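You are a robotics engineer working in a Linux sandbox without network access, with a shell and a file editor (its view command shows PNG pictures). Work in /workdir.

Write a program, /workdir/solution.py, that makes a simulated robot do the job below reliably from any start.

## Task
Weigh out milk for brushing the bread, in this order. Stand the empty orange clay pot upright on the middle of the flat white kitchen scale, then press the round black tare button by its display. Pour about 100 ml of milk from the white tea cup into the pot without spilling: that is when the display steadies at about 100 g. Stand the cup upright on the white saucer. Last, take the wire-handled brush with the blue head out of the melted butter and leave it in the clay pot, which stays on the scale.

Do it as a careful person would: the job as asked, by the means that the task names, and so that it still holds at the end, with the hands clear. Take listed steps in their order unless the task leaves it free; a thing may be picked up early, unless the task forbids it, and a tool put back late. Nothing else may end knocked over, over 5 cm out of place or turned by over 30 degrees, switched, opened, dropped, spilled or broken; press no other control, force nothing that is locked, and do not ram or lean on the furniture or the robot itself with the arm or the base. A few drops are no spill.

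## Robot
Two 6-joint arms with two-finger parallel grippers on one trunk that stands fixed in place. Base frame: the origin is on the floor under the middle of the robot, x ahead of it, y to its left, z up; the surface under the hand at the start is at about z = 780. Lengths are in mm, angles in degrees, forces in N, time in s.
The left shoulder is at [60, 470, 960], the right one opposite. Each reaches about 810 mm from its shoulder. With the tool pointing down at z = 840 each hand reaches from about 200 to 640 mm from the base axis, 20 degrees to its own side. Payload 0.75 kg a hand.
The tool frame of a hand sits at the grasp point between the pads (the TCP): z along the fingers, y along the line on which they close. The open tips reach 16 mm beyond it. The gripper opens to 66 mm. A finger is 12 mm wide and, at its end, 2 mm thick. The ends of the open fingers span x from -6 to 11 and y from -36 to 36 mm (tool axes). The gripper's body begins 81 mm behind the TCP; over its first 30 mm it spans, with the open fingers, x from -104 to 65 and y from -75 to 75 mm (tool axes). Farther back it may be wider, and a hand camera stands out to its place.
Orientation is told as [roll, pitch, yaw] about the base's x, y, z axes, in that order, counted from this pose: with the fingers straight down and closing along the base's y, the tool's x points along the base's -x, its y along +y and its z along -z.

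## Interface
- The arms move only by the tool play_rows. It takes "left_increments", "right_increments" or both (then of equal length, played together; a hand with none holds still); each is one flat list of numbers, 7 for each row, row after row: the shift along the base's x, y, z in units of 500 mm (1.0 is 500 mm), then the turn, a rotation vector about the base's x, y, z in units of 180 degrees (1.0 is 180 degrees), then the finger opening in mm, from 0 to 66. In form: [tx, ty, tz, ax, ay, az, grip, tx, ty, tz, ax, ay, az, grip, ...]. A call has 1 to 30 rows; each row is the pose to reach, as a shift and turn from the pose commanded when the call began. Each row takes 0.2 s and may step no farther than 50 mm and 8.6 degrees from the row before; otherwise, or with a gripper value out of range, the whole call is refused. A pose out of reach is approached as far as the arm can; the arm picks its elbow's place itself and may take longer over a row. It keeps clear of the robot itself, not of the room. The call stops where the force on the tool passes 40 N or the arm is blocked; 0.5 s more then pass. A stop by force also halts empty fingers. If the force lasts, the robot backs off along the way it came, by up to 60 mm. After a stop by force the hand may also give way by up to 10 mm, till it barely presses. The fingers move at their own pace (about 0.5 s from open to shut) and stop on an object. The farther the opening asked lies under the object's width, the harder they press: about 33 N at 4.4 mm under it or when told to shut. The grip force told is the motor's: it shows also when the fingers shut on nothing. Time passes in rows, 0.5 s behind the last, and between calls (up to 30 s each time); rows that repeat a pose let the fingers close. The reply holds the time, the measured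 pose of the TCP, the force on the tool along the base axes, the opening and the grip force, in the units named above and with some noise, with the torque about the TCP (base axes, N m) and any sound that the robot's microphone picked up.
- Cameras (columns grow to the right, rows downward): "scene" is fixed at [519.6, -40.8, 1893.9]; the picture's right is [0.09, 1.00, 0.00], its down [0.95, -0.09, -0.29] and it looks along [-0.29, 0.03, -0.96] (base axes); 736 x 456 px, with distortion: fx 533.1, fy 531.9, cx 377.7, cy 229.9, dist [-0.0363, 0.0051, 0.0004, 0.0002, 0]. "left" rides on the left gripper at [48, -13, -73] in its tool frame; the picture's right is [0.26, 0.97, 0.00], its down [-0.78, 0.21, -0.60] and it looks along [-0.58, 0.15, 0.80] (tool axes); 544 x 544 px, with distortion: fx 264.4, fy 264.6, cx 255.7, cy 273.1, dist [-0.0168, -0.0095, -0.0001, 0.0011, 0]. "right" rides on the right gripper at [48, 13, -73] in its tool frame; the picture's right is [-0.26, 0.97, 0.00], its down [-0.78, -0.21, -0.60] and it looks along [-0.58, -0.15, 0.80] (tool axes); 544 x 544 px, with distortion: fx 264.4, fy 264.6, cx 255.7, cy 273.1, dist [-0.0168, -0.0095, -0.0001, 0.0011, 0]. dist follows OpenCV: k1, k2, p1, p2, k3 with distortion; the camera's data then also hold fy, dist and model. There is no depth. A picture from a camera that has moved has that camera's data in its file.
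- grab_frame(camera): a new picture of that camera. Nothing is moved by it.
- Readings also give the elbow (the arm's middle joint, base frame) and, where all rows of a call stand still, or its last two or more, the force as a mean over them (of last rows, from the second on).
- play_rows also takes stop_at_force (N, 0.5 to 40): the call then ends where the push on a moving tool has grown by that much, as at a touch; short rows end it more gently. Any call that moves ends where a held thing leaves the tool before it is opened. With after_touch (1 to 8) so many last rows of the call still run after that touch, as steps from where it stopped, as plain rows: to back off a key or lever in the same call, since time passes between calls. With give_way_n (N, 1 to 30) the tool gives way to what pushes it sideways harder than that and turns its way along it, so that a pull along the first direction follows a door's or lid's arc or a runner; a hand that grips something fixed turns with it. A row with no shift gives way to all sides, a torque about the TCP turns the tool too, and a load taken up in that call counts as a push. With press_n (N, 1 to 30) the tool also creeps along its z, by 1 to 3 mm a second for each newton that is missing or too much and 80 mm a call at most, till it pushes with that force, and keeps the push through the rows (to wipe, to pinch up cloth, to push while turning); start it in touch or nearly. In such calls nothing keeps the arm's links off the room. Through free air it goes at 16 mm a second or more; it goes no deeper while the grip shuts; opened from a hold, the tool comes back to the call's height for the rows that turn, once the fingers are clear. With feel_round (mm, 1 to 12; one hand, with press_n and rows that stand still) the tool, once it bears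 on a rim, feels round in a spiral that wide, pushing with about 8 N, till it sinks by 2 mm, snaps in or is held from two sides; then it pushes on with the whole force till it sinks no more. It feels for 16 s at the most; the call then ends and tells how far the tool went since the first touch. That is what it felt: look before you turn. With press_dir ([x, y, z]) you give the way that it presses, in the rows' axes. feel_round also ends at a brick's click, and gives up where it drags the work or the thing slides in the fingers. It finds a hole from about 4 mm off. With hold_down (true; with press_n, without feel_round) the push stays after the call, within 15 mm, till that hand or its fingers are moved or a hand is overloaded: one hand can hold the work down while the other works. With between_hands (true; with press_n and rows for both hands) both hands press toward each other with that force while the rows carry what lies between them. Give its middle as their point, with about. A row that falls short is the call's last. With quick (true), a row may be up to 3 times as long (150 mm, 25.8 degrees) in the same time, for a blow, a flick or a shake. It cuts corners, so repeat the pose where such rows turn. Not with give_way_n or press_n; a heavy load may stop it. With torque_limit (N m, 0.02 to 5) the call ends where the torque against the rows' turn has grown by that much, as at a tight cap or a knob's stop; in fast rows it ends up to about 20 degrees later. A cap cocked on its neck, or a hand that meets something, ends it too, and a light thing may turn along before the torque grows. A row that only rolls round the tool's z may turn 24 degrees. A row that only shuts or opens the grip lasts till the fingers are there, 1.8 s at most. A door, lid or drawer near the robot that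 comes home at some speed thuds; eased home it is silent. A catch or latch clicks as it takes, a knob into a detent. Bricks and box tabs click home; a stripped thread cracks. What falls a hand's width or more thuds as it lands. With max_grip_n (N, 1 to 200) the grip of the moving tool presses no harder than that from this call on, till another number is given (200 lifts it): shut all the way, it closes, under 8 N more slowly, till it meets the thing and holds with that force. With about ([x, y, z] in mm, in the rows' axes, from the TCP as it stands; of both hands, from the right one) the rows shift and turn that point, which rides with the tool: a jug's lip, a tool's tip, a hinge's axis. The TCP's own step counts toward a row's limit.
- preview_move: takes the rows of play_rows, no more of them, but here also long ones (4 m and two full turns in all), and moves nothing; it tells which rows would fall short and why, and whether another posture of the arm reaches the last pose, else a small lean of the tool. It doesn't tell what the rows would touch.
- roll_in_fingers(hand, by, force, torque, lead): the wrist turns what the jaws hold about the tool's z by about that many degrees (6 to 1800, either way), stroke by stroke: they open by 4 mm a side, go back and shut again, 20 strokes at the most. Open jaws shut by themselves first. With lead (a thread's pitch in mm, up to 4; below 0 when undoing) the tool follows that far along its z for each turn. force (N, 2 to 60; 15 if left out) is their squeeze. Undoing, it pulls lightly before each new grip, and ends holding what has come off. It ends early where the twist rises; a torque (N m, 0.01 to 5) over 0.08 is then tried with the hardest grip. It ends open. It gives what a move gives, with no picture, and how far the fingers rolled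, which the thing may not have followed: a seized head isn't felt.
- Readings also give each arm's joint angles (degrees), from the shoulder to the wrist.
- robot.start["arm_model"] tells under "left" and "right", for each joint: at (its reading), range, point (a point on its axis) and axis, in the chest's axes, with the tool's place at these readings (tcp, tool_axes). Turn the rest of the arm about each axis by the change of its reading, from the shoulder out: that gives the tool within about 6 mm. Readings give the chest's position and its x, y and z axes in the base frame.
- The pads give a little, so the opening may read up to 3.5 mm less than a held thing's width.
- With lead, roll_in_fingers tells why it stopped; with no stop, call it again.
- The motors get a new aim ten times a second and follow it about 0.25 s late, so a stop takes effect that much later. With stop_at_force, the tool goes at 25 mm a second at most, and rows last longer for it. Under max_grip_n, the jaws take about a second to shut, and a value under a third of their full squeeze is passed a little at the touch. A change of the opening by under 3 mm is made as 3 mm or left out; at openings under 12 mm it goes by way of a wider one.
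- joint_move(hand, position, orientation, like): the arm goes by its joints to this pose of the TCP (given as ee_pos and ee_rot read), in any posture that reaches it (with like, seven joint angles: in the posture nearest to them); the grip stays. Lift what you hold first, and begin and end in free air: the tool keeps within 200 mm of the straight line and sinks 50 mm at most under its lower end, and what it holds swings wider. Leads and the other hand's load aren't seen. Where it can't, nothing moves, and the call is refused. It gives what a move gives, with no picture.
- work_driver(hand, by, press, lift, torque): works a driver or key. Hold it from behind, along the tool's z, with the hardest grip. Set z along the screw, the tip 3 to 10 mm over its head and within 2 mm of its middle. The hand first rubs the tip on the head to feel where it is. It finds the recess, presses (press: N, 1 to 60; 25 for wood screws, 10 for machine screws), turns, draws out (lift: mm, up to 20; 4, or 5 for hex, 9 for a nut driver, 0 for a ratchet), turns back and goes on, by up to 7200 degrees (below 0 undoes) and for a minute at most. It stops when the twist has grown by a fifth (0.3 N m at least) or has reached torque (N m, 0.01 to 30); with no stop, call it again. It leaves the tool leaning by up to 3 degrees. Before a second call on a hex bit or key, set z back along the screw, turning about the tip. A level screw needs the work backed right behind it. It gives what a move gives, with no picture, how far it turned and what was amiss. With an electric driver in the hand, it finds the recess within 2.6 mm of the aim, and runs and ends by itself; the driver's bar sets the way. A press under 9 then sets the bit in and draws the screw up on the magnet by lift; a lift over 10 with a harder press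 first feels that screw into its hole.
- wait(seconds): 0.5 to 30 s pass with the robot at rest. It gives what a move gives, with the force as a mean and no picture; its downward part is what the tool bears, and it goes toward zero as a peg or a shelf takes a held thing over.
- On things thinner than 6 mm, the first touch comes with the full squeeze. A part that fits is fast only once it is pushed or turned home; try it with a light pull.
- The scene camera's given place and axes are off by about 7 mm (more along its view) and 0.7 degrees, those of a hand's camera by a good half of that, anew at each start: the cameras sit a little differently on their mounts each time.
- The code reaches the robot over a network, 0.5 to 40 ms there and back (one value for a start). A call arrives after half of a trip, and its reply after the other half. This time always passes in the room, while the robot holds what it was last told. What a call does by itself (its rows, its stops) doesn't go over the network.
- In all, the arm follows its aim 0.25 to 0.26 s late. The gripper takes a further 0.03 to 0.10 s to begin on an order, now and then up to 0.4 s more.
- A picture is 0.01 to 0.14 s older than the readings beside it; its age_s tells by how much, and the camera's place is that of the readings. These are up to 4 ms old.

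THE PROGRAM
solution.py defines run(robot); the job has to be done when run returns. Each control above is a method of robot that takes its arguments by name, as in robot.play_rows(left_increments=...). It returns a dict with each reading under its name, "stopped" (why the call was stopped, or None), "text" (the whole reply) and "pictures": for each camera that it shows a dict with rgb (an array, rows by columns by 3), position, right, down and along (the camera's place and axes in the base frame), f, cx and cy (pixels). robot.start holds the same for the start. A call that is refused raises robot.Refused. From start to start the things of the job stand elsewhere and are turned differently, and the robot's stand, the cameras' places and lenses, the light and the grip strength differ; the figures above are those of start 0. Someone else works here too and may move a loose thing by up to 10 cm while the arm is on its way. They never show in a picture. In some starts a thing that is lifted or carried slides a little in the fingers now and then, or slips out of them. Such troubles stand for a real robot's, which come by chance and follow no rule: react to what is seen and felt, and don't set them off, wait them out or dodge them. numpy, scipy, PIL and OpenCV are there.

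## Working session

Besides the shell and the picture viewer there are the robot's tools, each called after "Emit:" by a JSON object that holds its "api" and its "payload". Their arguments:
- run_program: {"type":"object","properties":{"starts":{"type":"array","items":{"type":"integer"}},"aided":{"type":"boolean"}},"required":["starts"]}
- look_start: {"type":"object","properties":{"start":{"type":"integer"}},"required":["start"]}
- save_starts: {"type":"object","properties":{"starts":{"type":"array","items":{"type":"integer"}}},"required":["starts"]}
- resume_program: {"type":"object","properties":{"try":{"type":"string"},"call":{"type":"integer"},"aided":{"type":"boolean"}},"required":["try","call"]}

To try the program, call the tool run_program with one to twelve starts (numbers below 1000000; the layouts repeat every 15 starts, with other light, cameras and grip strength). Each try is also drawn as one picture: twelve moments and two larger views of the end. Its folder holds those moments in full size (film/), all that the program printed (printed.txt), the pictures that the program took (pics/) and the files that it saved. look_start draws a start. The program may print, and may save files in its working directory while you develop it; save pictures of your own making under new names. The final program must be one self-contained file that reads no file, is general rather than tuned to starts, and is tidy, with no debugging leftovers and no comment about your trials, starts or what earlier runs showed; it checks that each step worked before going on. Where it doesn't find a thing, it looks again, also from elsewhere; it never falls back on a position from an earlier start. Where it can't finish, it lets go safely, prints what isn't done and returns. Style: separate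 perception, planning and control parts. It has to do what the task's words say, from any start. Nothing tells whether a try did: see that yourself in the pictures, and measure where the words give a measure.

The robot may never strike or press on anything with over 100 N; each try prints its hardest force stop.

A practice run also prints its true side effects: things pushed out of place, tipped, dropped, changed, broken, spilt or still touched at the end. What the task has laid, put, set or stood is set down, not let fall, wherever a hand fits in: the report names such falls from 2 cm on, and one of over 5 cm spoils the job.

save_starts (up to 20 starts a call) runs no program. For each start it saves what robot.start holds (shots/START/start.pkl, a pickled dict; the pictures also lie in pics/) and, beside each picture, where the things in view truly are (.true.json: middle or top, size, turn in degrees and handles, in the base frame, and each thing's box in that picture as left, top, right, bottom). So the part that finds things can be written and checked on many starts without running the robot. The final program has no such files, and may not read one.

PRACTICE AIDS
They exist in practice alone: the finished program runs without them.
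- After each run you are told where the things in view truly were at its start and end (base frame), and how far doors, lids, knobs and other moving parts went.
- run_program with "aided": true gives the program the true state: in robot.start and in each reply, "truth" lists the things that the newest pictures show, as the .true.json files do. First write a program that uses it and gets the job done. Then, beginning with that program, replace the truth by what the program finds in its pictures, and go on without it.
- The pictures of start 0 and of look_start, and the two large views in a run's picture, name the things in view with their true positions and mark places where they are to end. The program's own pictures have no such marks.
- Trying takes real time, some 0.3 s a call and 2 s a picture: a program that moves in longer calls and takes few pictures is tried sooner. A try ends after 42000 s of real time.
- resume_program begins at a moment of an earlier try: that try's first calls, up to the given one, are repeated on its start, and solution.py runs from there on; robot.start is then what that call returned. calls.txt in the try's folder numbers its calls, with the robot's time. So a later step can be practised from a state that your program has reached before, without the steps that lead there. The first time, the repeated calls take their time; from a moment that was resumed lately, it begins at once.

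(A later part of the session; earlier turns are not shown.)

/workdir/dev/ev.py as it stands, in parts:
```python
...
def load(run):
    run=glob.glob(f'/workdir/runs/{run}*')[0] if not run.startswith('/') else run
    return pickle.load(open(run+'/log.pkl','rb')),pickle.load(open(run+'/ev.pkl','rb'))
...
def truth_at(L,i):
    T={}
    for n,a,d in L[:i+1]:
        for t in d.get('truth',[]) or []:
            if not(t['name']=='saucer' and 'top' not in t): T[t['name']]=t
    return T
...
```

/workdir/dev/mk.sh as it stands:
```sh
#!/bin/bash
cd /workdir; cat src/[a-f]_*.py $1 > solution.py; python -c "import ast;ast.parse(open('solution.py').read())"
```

```bash
cd /workdir && cat src/f_job.py; cat dev/tail.py dev/tail_fault.py
```

```text
# =============================================================================
# The job
# =============================================================================

TRIES = 5
TRAVEL_HEIGHT = TABLE + 170.0
LOOK_DISTANCE = {"scale": 310.0, "pot": 270.0, "cup": 250.0, "saucer": 290.0, "brush": 250.0}


class Job:
    def __init__(self, robot):
        self.body = Body(robot)
        self.left, self.right = Hand(self.body, "left"), Hand(self.body, "right")
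        self.reader = DisplayReader()
        self.places = {}        # where each thing was last seen
        self.panel = None       # the scale's pose as the left hand sees it during the pour

    # --- Looking ------------------------------------------------------------------

    def park(self, hand):
        if level_distance(hand.pose.p, park_pose(hand.side).p) > 30.0:
            hand.rise(TRAVEL_HEIGHT)
            hand.go(park_pose(hand.side))

    def scan(self, view, hand, thing):
        """Where the scene camera has the thing, on this hand's side of the table; or None."""
        middle, half = work_area(hand.side)
        return search(view, thing, middle + thing.height * Z, half)

    def survey(self):
        """Finds the things roughly, and lets each hand measure itself against the scale."""
        self.park(self.right)
        self.park(self.left)
        view = View(self.body.picture("scene"))
        scale = search(view, SCALE, np.array([390.0, 0.0, TABLE + SCALE.height]), (150.0, 200.0, 0.0))
        if not scale:
            return False
        for hand, thing in ((self.left, POT), (self.left, BRUSH), (self.right, CUP), (self.right, SAUCER)):
            found = self.scan(view, hand, thing)
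            if found:
                self.places[thing.name] = found.p
        if not self.calibrate(self.right, scale):
            return False
        self.park(self.right)
        return self.calibrate(self.left, scale)

    def calibrate(self, hand, scale):
        """The level scale shows how the tool is truly turned; the fingertips show where the camera sits."""
        turns = attitudes(scale.yaw + np.arange(-6, 7, 4))
        for pose in look_poses(hand, scale.p, LOOK_DISTANCE["scale"]):
            hand.go(pose)
            view = hand.view()
            seen = search(view, SCALE, scale.p, (66.0, 66.0, 30.0), turns, (5.0, 5.0, 8.0))
            if seen:
                break
        else:
            return False
        hand.bias = turn(scale.yaw * Z) @ seen.R.T @ hand.bias
        tool, in_camera = hand.pose, view.pose.inverse() @ seen
        hand.arm.set_grip(GAPE)
        for pose in fingertip_poses(hand, tool @ hand.camera @ in_camera):
            hand.go(pose)
            place = camera_place(hand.view(whole=True), hand.tips, hand.side)
            if place is not None:
                hand.camera = Pose(hand.pose.inverse()(place), hand.camera.R)
                break
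        seen = tool @ hand.camera @ in_camera
        lift = TABLE + SCALE.height - seen.p[2]
        hand.level, hand.scale = hand.level + lift, seen.shifted(lift * Z)
        return True

    def leads(self, hand, thing):
        """Where to look for a thing: where it was, where the scene camera has it, then all over."""
        if thing.name in self.places:
            yield self.places[thing.name], 0
        self.park(hand)
        found = self.scan(View(self.body.picture("scene")), hand, thing)
        if found:
            yield from ((found.p, k) for k in range(3))
        middle, half = work_area(hand.side)
        yield from ((place, 0) for place in grid(middle + thing.height * Z, (0.0, half[1], 0.0), 220.0))

    def look_at(self, hand, thing, place, side):
        """The thing's pose as seen from above the place, or None."""
        for _ in range(2):
            hand.rise(TRAVEL_HEIGHT)
            hand.go(look_poses(hand, place, LOOK_DISTANCE[thing.name])[side])
            view = hand.view()
            found = search(view, thing, np.r_[place[:2], TABLE + thing.height + 5.0], (140.0, 140.0, 20.0))
            if not found or level_distance(found.p, place) < 50.0:
                break
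            place = found.p
        return with_handle(view, found) if found and thing is CUP else found

    def locate(self, hand, thing):
        for place, side in self.leads(hand, thing):
            found = self.look_at(hand, thing, place, side)
            if found:
                self.places[thing.name] = found.p
                return found
        raise Unable(f"the {thing.name} isn't found")

    def views_of_scale(self):
        """The right hand's pictures of the scale from one side after another, each with the scale's pose."""
        hand = self.right
        hand.rise(TRAVEL_HEIGHT)
        for pose in look_poses(hand, hand.scale(DISPLAY / 2), 240.0)[::-1]:
            hand.go(pose)
            view = hand.view()
            scale = track(view, PANEL, hand.scale, 24.0) or track(view, PANEL, hand.scale, 120.0)
            if scale:
                if level_distance(scale.p, hand.scale.p) > 20.0:
                    shift = (scale.p - hand.scale.p) * (1, 1, 0)
                    self.left.scale, hand.scale = self.left.scale.shifted(shift), hand.scale.shifted(shift)
                yield view, scale

    def centred_pot(self, leeway):
        """The pot's pose if it stands so near the middle of the scale, else None."""
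        for view, scale in self.views_of_scale():
            pot = track(view, POT, pot_place(scale), leeway)
            if pot and level_distance(pot.p, scale(PAN)) < leeway:
                return upright(np.r_[pot.p[:2], pot_place(self.right.scale).p[2]])
        return None

    def read_scale(self):
        """The weight on the display, or None if it can't be read from any side."""
        weights = (self.reader.read(view, scale) for view, scale in self.views_of_scale())
        return next((weight for weight in weights if weight is not None), None)

    # --- Handling -------------------------------------------------------------------

    def pick(self, hand, thing, plan):
        """Takes the thing, looking again on the way down, and lifts it a little."""
        for _ in range(TRIES):
            pose, hold = plan(hand, self.locate(hand, thing))
            hand.arm.set_grip(GAPE)
            for height in (75.0, 40.0):
                hand.go((pose @ hold).shifted(height * Z))
                pose = track(hand.view(), thing, pose)
                if not pose:
                    break
            else:
                hand.settle(pose @ hold, speed=50.0)
                if hand.tips[:, 2].min() < TABLE + 8.0:
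                    hand.land()
                if hand.take(thing, pose):
                    return hand.carry(hand.load_pose.shifted(22.0 * Z), speed=40.0)
                hand.release()
        raise Unable(f"the {thing.name} can't be taken")

    def lift(self, hand, height):
        """Takes the held thing straight up till its origin is at this height, unless it is higher."""
        for _ in range(TRIES):
            gap = height - hand.load_pose.p[2]
            if gap > 7.0:
                hand.carry(hand.load_pose.shifted(min(gap, 90.0) * Z), speed=60.0)

    def transfer(self, hand, goal):
        """Carries the held thing to the goal in short legs, going up first if the goal is higher."""
        self.lift(hand, goal.p[2])
        way = carrying_way(hand, hand.load_pose, goal)
        for first in range(0, len(way), 4):
            hand.carry(*way[first:first + 4])

    def set_down(self, hand, goal):
        """Lowers the held thing till it stands, and lets go."""
        hand.settle(goal.shifted(22.0 * Z) @ hand.hold, speed=60.0)
        hand.carry(goal.shifted(10.0 * Z), speed=30.0)
        if hand.load is BRUSH:      # too light to be felt
            hand.settle(goal @ hand.hold, speed=30.0)
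        else:
            hand.land()
        self.places[hand.load.name] = hand.load_pose.p
        hand.release()

    def put_back(self, hand):
        """Sets the held thing down where it was taken."""
        if level_distance(hand.load_pose.p, hand.source.p) > 20.0:
            self.transfer(hand, hand.source.shifted(max(hand.load_pose.p[2] - hand.source.p[2], 40.0) * Z))
        self.set_down(hand, hand.source)

    def pot_on_scale(self):
        """The pot's pose as the right hand sees it. A pot that has left the scale's middle is put back first."""
        for _ in range(TRIES):
            pot = self.centred_pot(24.0)
            if pot:
                return pot
            self.do(self.stand_pot_on_scale)
        raise Unable("the pot doesn't stay on the scale")

    def approach_saucer(self):
        """Brings the cup nearly over the saucer, looking as it goes. Gives the cup's goal, or None."""
        hand, place = self.right, self.places.get("saucer")
        if place is None:
            return None
        yaw = azimuth_of(place - hand.load_pose.p) - 90.0
        for short, above in ((90.0, 98.0), (40.0, 55.0), (12.0, 28.0)):
            goal = standing_pose(hand, cup_place(place), yaw)
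            self.transfer(hand, goal.shifted(above * Z + short * unit((hand.load_pose.p - place) * (1, 1, 0))))
            saucer = saucer_under(hand.view(), hand.load_pose, place)
            if not saucer:
                return None
            place = self.places["saucer"] = saucer.p
        return standing_pose(hand, cup_place(place), yaw)

    # --- Pouring --------------------------------------------------------------------

    def start_watch(self):
        """Whether the left hand, from its place by the display, sees the scale with the pot on it."""
        view = self.left.view()
        self.panel = track(view, PANEL, self.left.scale, 40.0)
        return bool(self.panel and track(view, POT, pot_place(self.panel), 24.0))

    def watch_weight(self):
        """The weight that the left hand sees, or None."""
        for _ in range(3):
            view = self.left.view()
            self.panel = fit(view, PANEL, self.panel, (3.0, 3.0, 3.0, 1.0, 1.0, 1.0)).pose
            weight = self.reader.read(view, self.panel)
            if weight is not None:
                return weight
        return None

    def steady_weight(self):
        weight = self.watch_weight()
        for _ in range(TRIES):
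            self.body.call("wait", seconds=1.0)
            before, weight = weight, self.watch_weight()
            if None not in (before, weight) and abs(weight - before) <= 1:
                return weight
        return None

    def pour_briskly(self, path, tilt):
        """Tilts this far, on while the display is short of the target, then back. Gives the farthest tilt."""
        hand, last = self.right, False

        def play(*runs):
            hand.arm.follow([hand.as_read(path.tilted(t) @ hand.hold) for t in np.concatenate(runs)])

        play(ramp(WAITING_TILT, tilt - 16.0, 3.0), ramp(tilt - 16.0, tilt, 2.0))
        while not last:
            weight = self.watch_weight()
            before, (tilt, last) = tilt, next_tilt(tilt, TARGET if weight is None else weight)
            play(ramp(before, tilt, 2.0), *([[tilt] * 2, ramp(tilt, WAITING_TILT, 4.0)] if last else []))
        return tilt

    def weigh_out(self, path):
        """Pours till the display steadies near the target. Gives the weight, or None if it isn't seen."""
        weight, tilt = self.steady_weight(), FLOWING_TILT
        for _ in range(3):
            if weight is None or not -5 < weight < TARGET - 8.0:
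                break
            self.right.check_load()
            self.right.insist_on_hold()
            tilt = self.pour_briskly(path, tilt)
            weight = self.steady_weight()
        return weight

    # --- The steps: each call makes one attempt and tells whether the step is done ----

    def stand_pot_on_scale(self):
        hand, middle = self.left, pot_place(self.left.scale).p
        self.park(self.right)
        self.pick(hand, POT, pot_grasp)
        self.lift(hand, middle[2] + 26.0)
        hand.insist_on_hold()
        if hand.load_pose.p[0] > middle[0] + 15.0:      # keep to the near part of the table, off the bowls
            self.transfer(hand, hand.load_pose.shifted((middle[0] - hand.load_pose.p[0]) * X))
        goal = standing_pose(hand, middle, hand.load_pose.yaw)
        self.transfer(hand, goal.shifted(26.0 * Z))
        self.set_down(hand, goal)
        self.park(hand)
        return self.centred_pot(14.0) is not None

    def tare(self):
        hand = self.right
        self.pot_on_scale()
        hand.go(button_press(hand, hand.scale(BUTTON)).shifted([-25.0, 0.0, 100.0]))
        scale = track(hand.view(), PANEL, hand.scale, 24.0)
        if not scale:
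            return False
        press = button_press(hand, scale(BUTTON))
        hand.arm.set_grip(SHUT)
        hand.settle(press.shifted(18.0 * Z), speed=80.0)
        hand.go(press.shifted(8.0 * Z), speed=30.0)
        hand.touch(press.shifted(-12.0 * Z), 10.0)
        hand.rise(TRAVEL_HEIGHT)
        hand.arm.set_grip(GAPE)
        return self.read_scale() in (-1, 0, 1)

    def pour_milk(self):
        hand, pot = self.right, self.pot_on_scale()
        self.pick(hand, CUP, cup_grasp)
        hand.insist_on_hold()
        path, watch = plan_pour(hand, pot), watch_way(self.left.scale)
        self.lift(hand, path.beside.p[2])
        hand.insist_on_hold()
        self.transfer(hand, path.beside)
        hand.insist_on_hold()
        hand.carry(path.waiting, speed=50.0, turn_speed=12.0)
        hand.settle(path.waiting @ hand.hold, speed=50.0)
        try:
            self.left.go(*watch)
            weight = self.weigh_out(path) if self.start_watch() else None
        finally:
            self.left.go(*watch[-2::-1], park_pose(self.left.side))
            hand.feel_load()
            if hand.load:
                hand.check_load()
                hand.carry(path.beside, speed=50.0, turn_speed=15.0)
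        if weight is None:
            raise Mishap("the display or the pot isn't seen")
        if weight < TARGET - 20.0:
            raise Mishap(f"the display shows only {weight} g")
        if weight > TARGET + 25.0:
            raise Unable(f"too much milk ran out, {weight} g")
        print(f"The display steadied at {weight} g.")
        return True

    def stand_cup_on_saucer(self):
        hand = self.right
        if hand.load:
            goal = self.approach_saucer()
            if not goal:
                raise Mishap("the saucer isn't seen past the cup")
        else:
            cup = self.locate(hand, CUP)
            saucer = saucer_under(hand.view(), cup, cup.p) or self.locate(hand, SAUCER)
            if level_distance(cup.p, saucer.p) < 15.0:
                return True
            self.pick(hand, CUP, cup_grasp)
            goal = standing_pose(hand, cup_place(saucer.p), hand.load_pose.yaw)
            self.transfer(hand, goal.shifted(40.0 * Z))
        self.set_down(hand, goal)
        return False

    def leave_brush_in_pot(self):
        hand = self.left
        self.park(self.right)
        pot = self.locate(hand, POT)
        if level_distance(pot.p, hand.scale(PAN)) > 24.0:
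            self.park(hand)
            self.pot_on_scale()
            return False
        if holds_brush(hand.view(), pot):
            return True
        self.pick(hand, BRUSH, brush_grasp)
        self.transfer(hand, short_of(hand, resting_brush(hand, pot)).shifted(75.0 * Z))
        pot = track(hand.view(), POT, pot)
        if not pot:
            raise Mishap("the pot isn't seen under the brush")
        goal = resting_brush(hand, pot)
        self.transfer(hand, goal.shifted(65.0 * Z))
        self.set_down(hand, goal)
        return False

    # --- Seeing it through ----------------------------------------------------------

    def do(self, step):
        """Repeats a step till it is done; after a mishap it begins again with empty hands."""
        for _ in range(TRIES + 1):
            try:
                if step():
                    return
            except Mishap as mishap:
                print(f"Trying again: {mishap}.")
                self.withdraw()
        raise Unable("it didn't work out in several attempts")

    def withdraw(self):
        """Sets down whatever is still held, where it was taken or else where it is, and parks the hands."""
        for hand in (self.left, self.right):
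            with suppress(Mishap):
                if hand.load:
                    self.put_back(hand)
            with suppress(Mishap):
                if hand.load:
                    hand.land()
            with suppress(Mishap):
                if hand.arm.grip == SHUT:
                    hand.release()
                self.park(hand)


def run(robot):
    job = Job(robot)
    steps = {"finding the scale": job.survey,
             "standing the pot on the scale": job.stand_pot_on_scale,
             "pressing the tare button": job.tare,
             "pouring the milk": job.pour_milk,
             "standing the cup on the saucer": job.stand_cup_on_saucer,
             "leaving the brush in the pot": job.leave_brush_in_pot}
    try:
        for name in list(steps):
            job.do(steps[name])
            del steps[name]
    except (Unable, robot.Refused) as trouble:
        print(f"Stopped: {trouble}. Not done: {', '.join(steps)}.")
    with suppress(robot.Refused):
        job.withdraw()


# ---- development wrapper ----
import pickle, traceback, time as _time
np.set_printoptions(suppress=True,linewidth=200,formatter={'float':lambda v:'%.1f'%v})
_OUT=[]; _EV=[]; _G={}
def note(*a): _OUT.append('#%d t%.0f '%(len(_G['r'].log)-1,_G['r'].t)+' '.join(str(x) for x in a))
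class Rec:
    def __init__(s,r):
        s.r=r; s.start=dict(r.start); s.Refused=r.Refused; s.log=[('start',{},r.start)]; s.truth={}; s.t=0; s.upd(r.start); _G['r']=s
    def upd(s,d):
        s.t=d.get('time_s',s.t)
        for t in d.get('truth',[]) or []:
            if t['name']=='saucer' and 'top' not in t: continue
            s.truth[t['name']]=t
    def __getattr__(s,n):
        def f(**k):
            d=getattr(s.r,n)(**k); s.log.append((n,k,d)); s.upd(d)
            for l in d['text'].split('\n'):
                if not l.startswith(('left_','right_','time_s','chest','taken','left joints','right joints','stops so far')): note('TEXT',l[:150])
            return {a:b for a,b in d.items() if a!='truth'}
        return f
def _true(name):
    T=_G['r'].truth
    try:
        if name=='pot': c=T['clay pot']; return np.r_[c['centre'][:2],c['centre'][2]+30],c.get('tilt')
        if name=='cup':
            c=T['tea cup']; return np.r_[c['centre'][:2],c['centre'][2]+41.5]-17.7*heading(c['yaw']),c.get('tilt')
        if name=='saucer': return np.r_[T['saucer']['top'][:2],792],0
        if name.startswith('scale'): return np.r_[T['kitchen scale']['centre'][:2],797.5],0
        if name=='brush':
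            b=T['basting brush']; return (upright(b['centre'],b['yaw'])@Pose(R=turn(-b.get('tilt',0)*Y))@Pose([-40.5,0,0])).p,b.get('tilt')
    except KeyError: pass
    return np.zeros(3),None
def _spy(name):
    f=globals()[name]
    def g(view,thing,*a,**k):
        t=_time.process_time(); r=f(view,thing,*a,**k); tp,tilt=_true(thing.name); extra=''
        if name=='track_held' and r: d=a[0].inverse(); extra='in hand %s'%((d@a[1]).gap_to(d@r))
        name=='track_held' or note(name,thing.name,'None' if r is None else 'err %s lean %.1f/%s'%(r.p-tp,r.lean,tilt),extra,'%.1fs'%(_time.process_time()-t))
        _EV.append(dict(i=len(_G['r'].log)-1,f=name,thing=thing.name,cam=(view.pose.p,view.pose.R),res=r and (r.p,r.R),args=[(x.p,x.R) if isinstance(x,Pose) else x for x in a if not isinstance(x,list)]))
        return r
    globals()[name]=g
for _n in('search','track','track_held'): _spy(_n)
def _after(cls,name,say):
    f=getattr(cls,name)
    def g(self,*a,**k):
        r=f(self,*a,**k); note(name,say(self,r,*a)); return r
    setattr(cls,name,g)
_after(DisplayReader,'read',lambda s,r,*a:'%s  cup tilt %s read tilt %s'%(r,_true('cup')[1],_G['job'].right.load and '%.1f'%_G['job'].right.load_pose.lean))
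_init=Job.__init__
def _i(self,r): _G['job']=self; _init(self,r)
Job.__init__=_i
_after(Job,'calibrate',lambda s,r,h,*a:r and '%s bias %s level %.1f cam %s scale err %s'%(h.name,turn_of(h.bias),h.level,h.camera.p,h.scale.p-_true('scale')[0]))
_after(Hand,'touch',lambda s,r,g,*a:'T above goal %.1f F %s'%(s.pose.p[2]-g.p[2],s.body.reading[s.name+'_force']))
_after(Hand,'land',lambda s,r:'z %.1f F %s true %s'%((s.load_pose if s.load else s.pose).p[2],s.body.reading[s.name+'_force'],s.load and _true(s.load.name)))
_after(Arm,'set_grip',lambda s,r,o:'%s %s -> %s'%(s.name,o,s.width))
_view=Hand.view
def _v(self,*a,**k):
    v=_view(self,*a,**k); P=lambda x:x and (x.p,x.R)
    _EV.append(dict(i=len(_G['r'].log)-1,f='view',hand=self.name,cam=P(v.pose),tool=P(self.pose),width=self.arm.width,load=self.load and self.load.name,hold=P(self.hold),scale=P(self.scale)))
    if self.load: tp,tilt=_true(self.load.name); _G['h']='w %s err %s lean %.1f/%s z %.0f'%(self.arm.width,self.load_pose.p-tp,self.load_pose.lean,tilt,tp[2])
    return v
Hand.view=_v
_choose=choose
def choose(hand,options,poses_of,what):
    o=_choose(hand,options,poses_of,what); note('choose',what,'margin %.0f'%min(map(hand.margin,poses_of(o))),'cost %.1f'%[c for c,x in options if x is o][0]); return o
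_NAME={'pot':'clay pot','cup':'tea cup','brush':'basting brush'}
def _in_tool(h): return h.pose.inverse()(_G['r'].truth[_NAME[h.load.name]]['centre'])
_check=Hand.check_load
def _c(self,*a):
    aided=bool(_G['r'].truth)
    if aided and getattr(self,'_src',None) is not self.source: self._src,self._h0,self._t0=self.source,self.hold,_in_tool(self)
    _check(self,*a)
    if aided:
        d=_in_tool(self)-self._t0; _EV.append(dict(i=len(_G['r'].log)-1,f='slide',d=d,h0=(self._h0.p,self._h0.R)))
        note('slide',self.load.name,'true',d,'seen',self._h0.inverse().gap_to(self.hold.inverse()),_G['h'])
    else: note('hold',self.load.name,self.first_hold and self.first_hold.inverse().gap_to(self.hold.inverse()),'w',self.arm.width)
Hand.check_load=_c
_run=run
def run(robot):
    r=Rec(robot)
    try: _run(r)
    except BaseException: _OUT.append(traceback.format_exc()); print(traceback.format_exc()[-700:])
    finally:
        pickle.dump(r.log,open('log.pkl','wb')); pickle.dump(_EV,open('ev.pkl','wb')); open('dev.txt','w').write('\n'.join(_OUT)+'\n')


# ---- development wrapper ----
import pickle, traceback, time as _time
np.set_printoptions(suppress=True,linewidth=200,formatter={'float':lambda v:'%.1f'%v})
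_OUT=[]; _EV=[]; _G={}
def note(*a): _OUT.append('#%d t%.0f '%(len(_G['r'].log)-1,_G['r'].t)+' '.join(str(x) for x in a))
class Rec:
    def __init__(s,r):
        s.r=r; s.start=dict(r.start); s.Refused=r.Refused; s.log=[('start',{},r.start)]; s.truth={}; s.t=0; s.upd(r.start); _G['r']=s
    def upd(s,d):
        s.t=d.get('time_s',s.t)
        for t in d.get('truth',[]) or []:
            if t['name']=='saucer' and 'top' not in t: continue
            s.truth[t['name']]=t
    def __getattr__(s,n):
        def f(**k):
            d=getattr(s.r,n)(**k); s.log.append((n,k,d)); s.upd(d)
            for l in d['text'].split('\n'):
                if not l.startswith(('left_','right_','time_s','chest','taken','left joints','right joints','stops so far')): note('TEXT',l[:150])
            return {a:b for a,b in d.items() if a!='truth'}
        return f
def _true(name):
    T=_G['r'].truth
    try:
        if name=='pot': c=T['clay pot']; return np.r_[c['centre'][:2],c['centre'][2]+30],c.get('tilt')
        if name=='cup':
            c=T['tea cup']; return np.r_[c['centre'][:2],c['centre'][2]+41.5]-17.7*heading(c['yaw']),c.get('tilt')
        if name=='saucer': return np.r_[T['saucer']['top'][:2],792],0
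        if name.startswith('scale'): return np.r_[T['kitchen scale']['centre'][:2],797.5],0
        if name=='brush':
            b=T['basting brush']; return (upright(b['centre'],b['yaw'])@Pose(R=turn(-b.get('tilt',0)*Y))@Pose([-40.5,0,0])).p,b.get('tilt')
    except KeyError: pass
    return np.zeros(3),None
def _spy(name):
    f=globals()[name]
    def g(view,thing,*a,**k):
        t=_time.process_time(); r=f(view,thing,*a,**k); tp,tilt=_true(thing.name); extra=''
        if name=='track_held' and r: d=a[0].inverse(); extra='in hand %s'%((d@a[1]).gap_to(d@r))
        name=='track_held' or note(name,thing.name,'None' if r is None else 'err %s lean %.1f/%s'%(r.p-tp,r.lean,tilt),extra,'%.1fs'%(_time.process_time()-t))
        _EV.append(dict(i=len(_G['r'].log)-1,f=name,thing=thing.name,cam=(view.pose.p,view.pose.R),res=r and (r.p,r.R),args=[(x.p,x.R) if isinstance(x,Pose) else x for x in a if not isinstance(x,list)]))
        return r
    globals()[name]=g
for _n in('search','track','track_held'): _spy(_n)
def _after(cls,name,say):
    f=getattr(cls,name)
    def g(self,*a,**k):
        r=f(self,*a,**k); note(name,say(self,r,*a)); return r
    setattr(cls,name,g)
_after(DisplayReader,'read',lambda s,r,*a:'%s  cup tilt %s read tilt %s'%(r,_true('cup')[1],_G['job'].right.load and '%.1f'%_G['job'].right.load_pose.lean))
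_init=Job.__init__
def _i(self,r): _G['job']=self; _init(self,r)
Job.__init__=_i
_after(Job,'calibrate',lambda s,r,h,*a:r and '%s bias %s level %.1f cam %s scale err %s'%(h.name,turn_of(h.bias),h.level,h.camera.p,h.scale.p-_true('scale')[0]))
_after(Hand,'touch',lambda s,r,g,*a:'T above goal %.1f F %s'%(s.pose.p[2]-g.p[2],s.body.reading[s.name+'_force']))
_after(Hand,'land',lambda s,r:'z %.1f F %s true %s'%((s.load_pose if s.load else s.pose).p[2],s.body.reading[s.name+'_force'],s.load and _true(s.load.name)))
_after(Arm,'set_grip',lambda s,r,o:'%s %s -> %s'%(s.name,o,s.width))
_view=Hand.view
def _v(self,*a,**k):
    v=_view(self,*a,**k); P=lambda x:x and (x.p,x.R)
    _EV.append(dict(i=len(_G['r'].log)-1,f='view',hand=self.name,cam=P(v.pose),tool=P(self.pose),width=self.arm.width,load=self.load and self.load.name,hold=P(self.hold),scale=P(self.scale)))
    if self.load: tp,tilt=_true(self.load.name); _G['h']='w %s err %s lean %.1f/%s z %.0f'%(self.arm.width,self.load_pose.p-tp,self.load_pose.lean,tilt,tp[2])
    return v
Hand.view=_v
_choose=choose
def choose(hand,options,poses_of,what):
    o=_choose(hand,options,poses_of,what); note('choose',what,'margin %.0f'%min(map(hand.margin,poses_of(o))),'cost %.1f'%[c for c,x in options if x is o][0]); return o
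_NAME={'pot':'clay pot','cup':'tea cup','brush':'basting brush'}
def _in_tool(h): return h.pose.inverse()(_G['r'].truth[_NAME[h.load.name]]['centre'])
_check=Hand.check_load
def _c(self,*a):
    aided=bool(_G['r'].truth)
    if aided and getattr(self,'_src',None) is not self.source: self._src,self._h0,self._t0=self.source,self.hold,_in_tool(self)
    _check(self,*a)
    if aided:
        d=_in_tool(self)-self._t0; _EV.append(dict(i=len(_G['r'].log)-1,f='slide',d=d,h0=(self._h0.p,self._h0.R)))
        note('slide',self.load.name,'true',d,'seen',self._h0.inverse().gap_to(self.hold.inverse()),_G['h'])
    else: note('hold',self.load.name,self.first_hold and self.first_hold.inverse().gap_to(self.hold.inverse()),'w',self.arm.width)
Hand.check_load=_c
_run=run
def run(robot):
    r=Rec(robot)
    try: _run(r)
    except BaseException: _OUT.append(traceback.format_exc()); print(traceback.format_exc()[-700:])
    finally:
        pickle.dump(r.log,open('log.pkl','wb')); pickle.dump(_EV,open('ev.pkl','wb')); open('dev.txt','w').write('\n'.join(_OUT)+'\n')
# forced faults, to exercise the recovery paths
_S={'pours':0,'brush':0,'pot':0,'cup':0}
_nt=next_tilt
def next_tilt(tilt,weight): return _nt(tilt,weight+(_G.get('short',20) if _S['pours']==1 else 0))
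_pb=Job.pour_briskly
def _p(self,*a): _S['pours']+=1; return _pb(self,*a)
Job.pour_briskly=_p
_carry=Hand.carry
def _cy(self,*p,**k):
    _carry(self,*p,**k); n=self.load.name; _S[n]+=1
    if (n,_S[n]) in (('brush',3),('pot',3)): note('FAULT drop',n); self.arm.set_grip(30); self.arm.set_grip(SHUT)
    if (n,_S[n])==('cup',5): note('FAULT slide'); self.first_hold=self.first_hold.shifted([0,0,20])
Hand.carry=_cy
```

```bash
cd /workdir && ls runs/020_start14 runs/020_start14/film; grep -n "FAULT" runs/020_start14/dev.txt; sed -n '/FAULT drop brush/,$p' runs/020_start14/dev.txt | cut -c1-220; cat runs/020_start14/printed.txt; cat dev/ev.py
```

```text
runs/020_start14:
calls.txt
dev.txt
ev.pkl
film
film.png
log.pkl
pics
printed.txt
solution.py

runs/020_start14/film:
00_0s.png
01_18s.png
02_48s.png
03_67s.png
04_93s.png
05_112s.png
06_145s.png
07_176s.png
08_223s.png
09_265s.png
10_334s.png
11_360s.png
23:#32 t61 FAULT drop pot
85:#127 t207 FAULT slide
116:#170 t268 FAULT drop brush
#170 t268 FAULT drop brush
#171 t270 set_grip left 30 -> 30.5
#172 t271 set_grip left 0.0 -> 0.0
#174 t276 set_grip left 44.0 -> 44.2
#178 t287 search pot err [4.7 -2.7 -1.9] lean 0.6/0  0.1s
#179 t287 search brush None  0.0s
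#181 t290 search brush err [-77.0 -8.7 1.6] lean 0.5/180  2.6s
#183 t294 search brush err [-74.9 -10.3 1.8] lean 1.0/180  2.4s
#183 t294 choose the brush margin 17 cost 0.0
#184 t298 set_grip left 44.0 -> 44.2
#186 t300 track brush err [-76.4 -9.7 0.8] lean 1.3/180  0.1s
#188 t302 track brush err [-76.2 -9.8 1.7] lean 1.3/180  0.1s
#193 t312 land z 801.0 F [-3.0, -3.5, 10.2] true None
#194 t314 set_grip left 0.0 -> 10.0
#195 t314 slide brush true [0.0 0.0 0.0] seen [-2.5 4.0 -0.7 -0.3 -1.7 -1.9] w 10.0 err [-75.2 -17.8 0.7] lean 1.3/180 z 785
#197 t316 slide brush true [0.1 -0.1 0.1] seen [-2.4 5.1 3.7 -0.3 -2.5 -1.1] w 10.0 err [-73.1 -13.4 3.7] lean 1.3/178 z 788
#197 t316 choose the pot margin 19 cost 0.3
#198 t319 TEXT stopped in row 9 (left hand): the held thing left the tool; the commanded pose is now the measured one
#199 t321 set_grip left 44.0 -> 44.2
#203 t331 search pot err [4.2 -2.7 -1.7] lean 1.0/0  0.1s
#204 t331 search brush None  0.0s
#206 t334 search brush None  2.3s
#208 t340 search brush None  0.7s
#210 t345 search brush None  0.2s
#212 t348 search brush err [-72.1 -11.6 -3.3] lean 1.6/180  2.3s
#214 t352 search brush None  2.4s
#216 t358 search brush None  0.2s
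Trying again: the pot slipped out of the fingers.
The display steadied at 97 g.
Trying again: the brush slipped out of the fingers.
Trying again: the brush slipped out of the fingers.
Stopped: the brush isn't found. Not done: leaving the brush in the pot.
from lib import *
def load(run):
    run=glob.glob(f'/workdir/runs/{run}*')[0] if not run.startswith('/') else run
    return pickle.load(open(run+'/log.pkl','rb')),pickle.load(open(run+'/ev.pkl','rb'))
THINGS={t.name:t for t in(POT,CUP,SAUCER,SCALE,PANEL,BRUSH)}
def view_at(L,E,i,hide=False):
    c=L[i][1]['camera']; v=View(L[i][2]['pictures'][c]); v.i=i
    for e in E:
        if e['i']==i and e['f']=='view':
            v.pose=Pose(*e['cam']); v.tool=Pose(*e['tool']); v.e=e; v.hold=e['hold'] and Pose(*e['hold']); v.side=SIDE[c]
            if hide: hide_fingers(v,v.tool(fingertips(e['width'],SIDE[c])),SIDE[c])
    return v
def truth_at(L,i):
    T={}
    for n,a,d in L[:i+1]:
        for t in d.get('truth',[]) or []:
            if not(t['name']=='saucer' and 'top' not in t): T[t['name']]=t
    return T
def show(run,idx,**k):
    L,E=load(run); ims=[]
    for i in idx:
        v=view_at(L,E,i); it=[((CLOSE_UPS if e['f']=='track_held' else THINGS)[e['thing']],Pose(*e['res'])) for e in E if e['i']==i and e.get('res')]
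        ims.append(draw(v,it,str(i)))
    mont(ims,**k)
if __name__=='__main__':
    show(sys.argv[1],[int(x) for x in sys.argv[2].split(',')],cols=int(sys.argv[3]) if len(sys.argv)>3 else 4,scale=float(sys.argv[4]) if len(sys.argv)>4 else .7)
```

View /workdir/runs/020_start14/film.png

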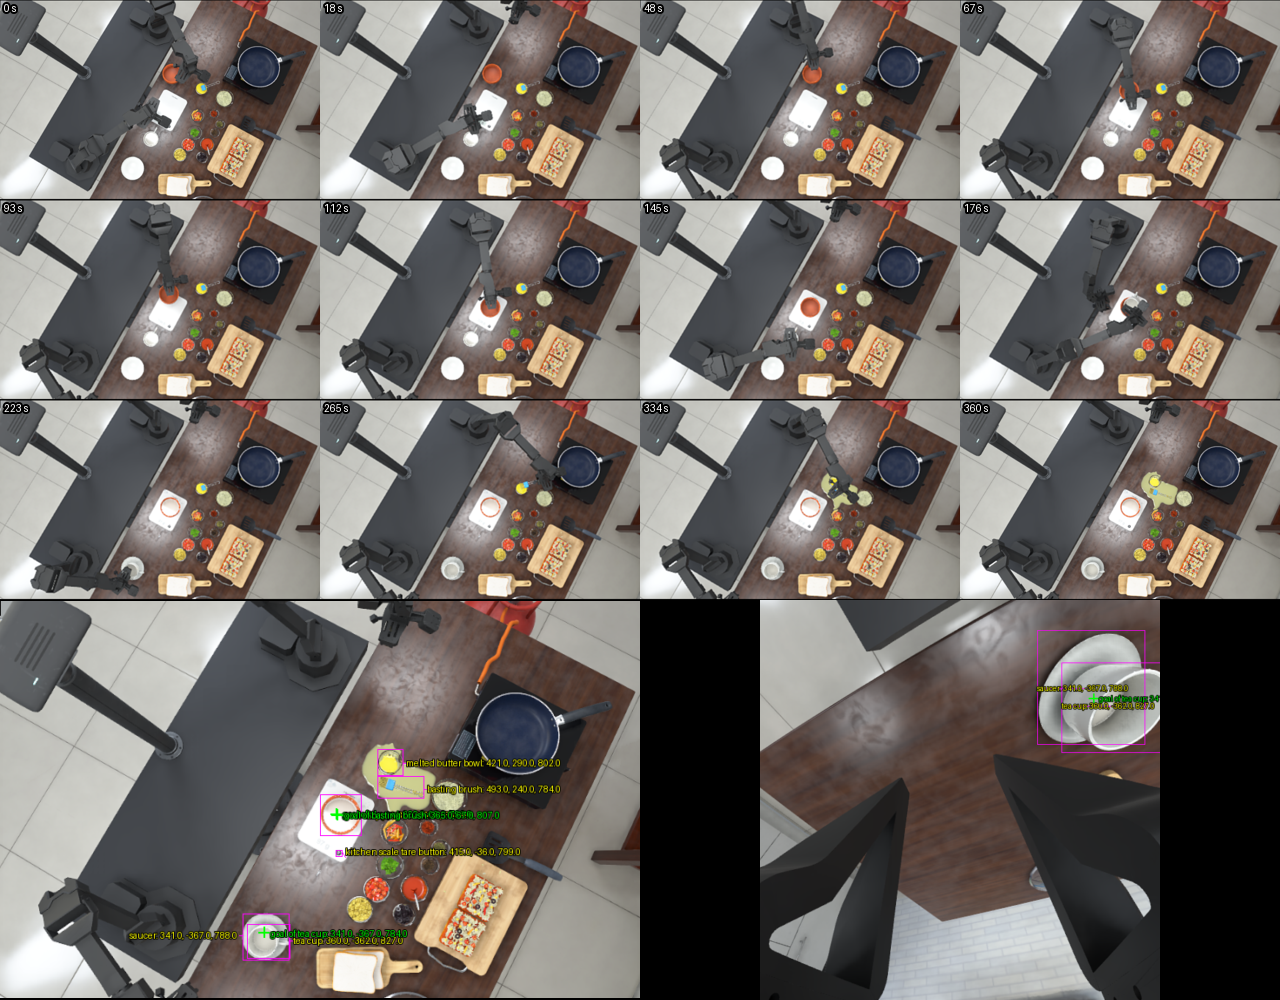

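```bash
cd /workdir/dev && python ev.py 020_start14 170,181,183,186,188,195,197,206,212,214 4 0.6 && python - <<'E'
from ev import *
L,E=load('020_start14')
for i in (160,165,170,181,183,186,188,195,197,206,212):
    T=truth_at(L,i)
    b=T['basting brush']; w=T['melted butter bowl']
    print(i,b['centre'],b['yaw'],b.get('tilt'),'|',w['centre'],w.get('tilt'),w['size'])
E
```

```text
160 [510.0, 300.0, 831.0] 44.0 36 | [480.0, 270.0, 802.0] 0 [77.0, 75.0, 43.0]
165 [506.0, 302.0, 840.0] 44.0 35 | [480.0, 270.0, 802.0] 0 [77.0, 75.0, 43.0]
170 [460.0, 203.0, 927.0] 38.0 37 | [480.0, 270.0, 802.0] 0 [77.0, 75.0, 43.0]
181 [483.0, 224.0, 784.0] 9.0 180 | [480.0, 270.0, 802.0] 0 [77.0, 75.0, 43.0]
183 [483.0, 224.0, 784.0] 9.0 180 | [480.0, 270.0, 802.0] 0 [77.0, 75.0, 43.0]
186 [483.0, 224.0, 784.0] 9.0 180 | [480.0, 270.0, 802.0] 0 [77.0, 75.0, 43.0]
188 [483.0, 224.0, 784.0] 9.0 180 | [481.0, 270.0, 802.0] 1 [77.0, 75.0, 43.0]
195 [482.0, 232.0, 785.0] 9.0 180 | [483.0, 266.0, 817.0] 78 [77.0, 75.0, 43.0]
197 [478.0, 234.0, 789.0] 9.0 178 | [481.0, 267.0, 818.0] 74 [77.0, 75.0, 43.0]
206 [493.0, 240.0, 784.0] 10.0 180 | [421.0, 290.0, 802.0] 0 [77.0, 75.0, 43.0]
212 [493.0, 240.0, 784.0] 10.0 180 | [421.0, 290.0, 802.0] 0 [77.0, 75.0, 43.0]
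```

View /workdir/view/a.png

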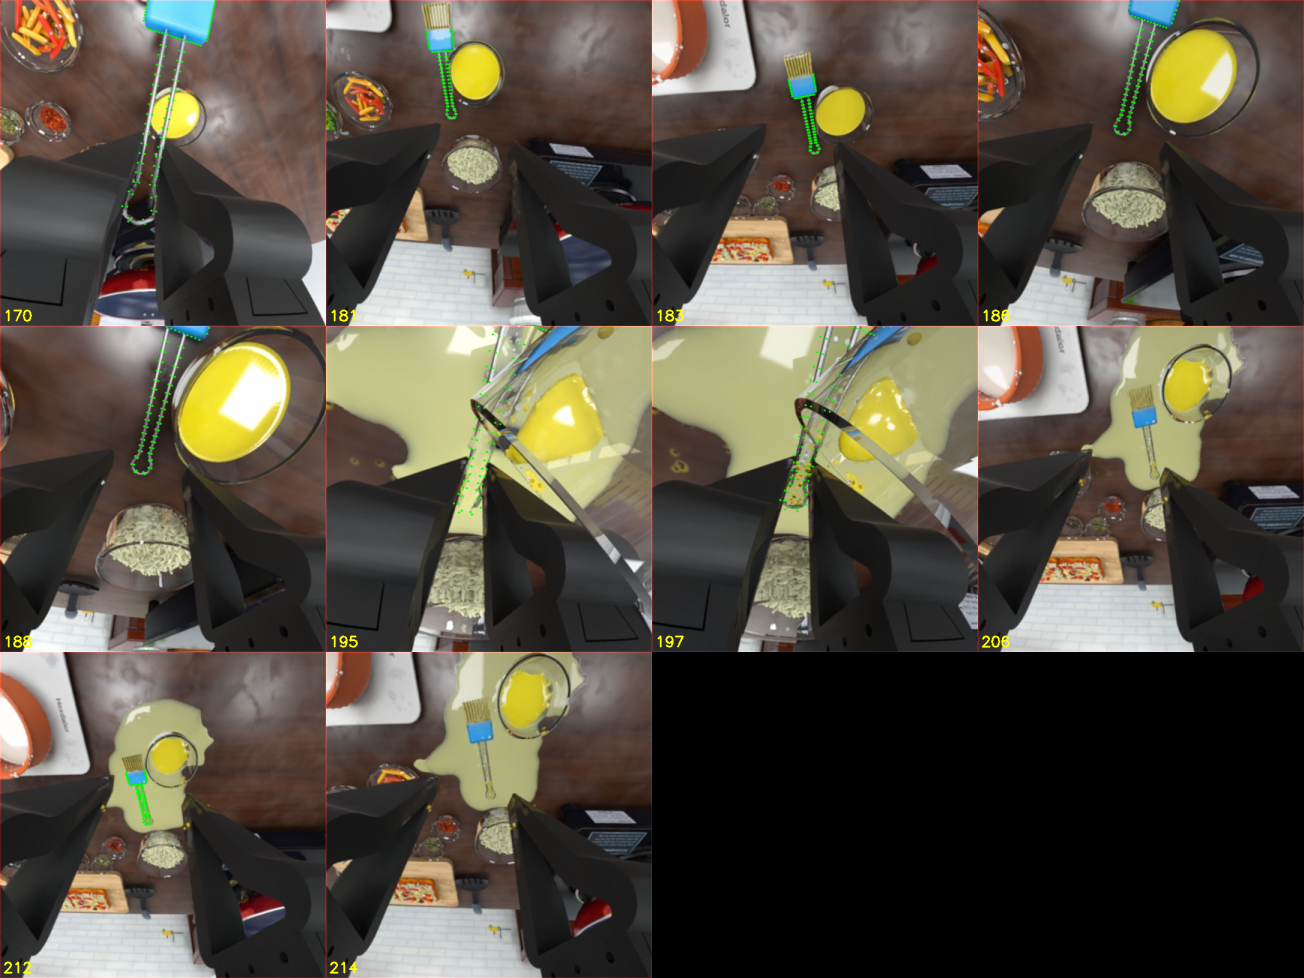

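```bash
cd /workdir && dev/mk.sh dev/tail.py && cat dev/sm.py && df -h /workdir | tail -1 && du -sh runs && nproc
```

```text
# one-line summaries of runs
from ev import *
import re
def cupaxis(T): c=T['tea cup']; return np.r_[c['centre'][:2],c['centre'][2]+41.5]-17.7*heading(c['yaw'])
for pat in sys.argv[1:]:
  for run in sorted(glob.glob('/workdir/runs/'+pat),key=lambda r:(r.split('/')[-1][:3],int(r.split('start')[-1].split('_')[0]))):
    d=open(run+'/dev.txt').read().split('\n')
    reads=[(m.group(1),m.group(2)) for l in d if (m:=re.search(r'read (\S+)  cup tilt \S+ read tilt (\S+)',l))]
    nones=[l.split()[0]+l.split()[2][:1]+':'+l.split()[3] for l in d if ' None ' in l and (' search ' in l or ' track ' in l)]
    sl=[(l.split()[3],np.array(re.search(r'true \[(.*?)\]',l).group(1).split(),float)) for l in d if ' slide ' in l]
    big={n:round(max(np.hypot(v[0],v[2]) for m,v in sl if m==n)) for n in dict(sl)}
    ho=[(l.split()[3],np.array(re.search(r'\[(.*?)\]',l).group(1).split(),float)) for l in d if ' hold ' in l and '[' in l]
    big=big or {n:round(max(np.hypot(v[0],v[2]) for m,v in ho if m==n)) for n in dict(ho)}
    tch=[re.sub(r".* land ","",l)[:75].replace("array","") for l in d if " land " in l]
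    odd=[l[:90] for l in d if 'TEXT' in l and 'as much as was asked' not in l and 'click' not in l]
    print(run.split('/')[-1],'reads',' '.join(w+('@'+t.split('.')[0] if t!='None' else '') for w,t in reads),'| None',nones,'| slide',big,'| touch',*tch,*odd)
/dev/vda        252G  4.6G   77G   6% /
3.1G	runs
2
```

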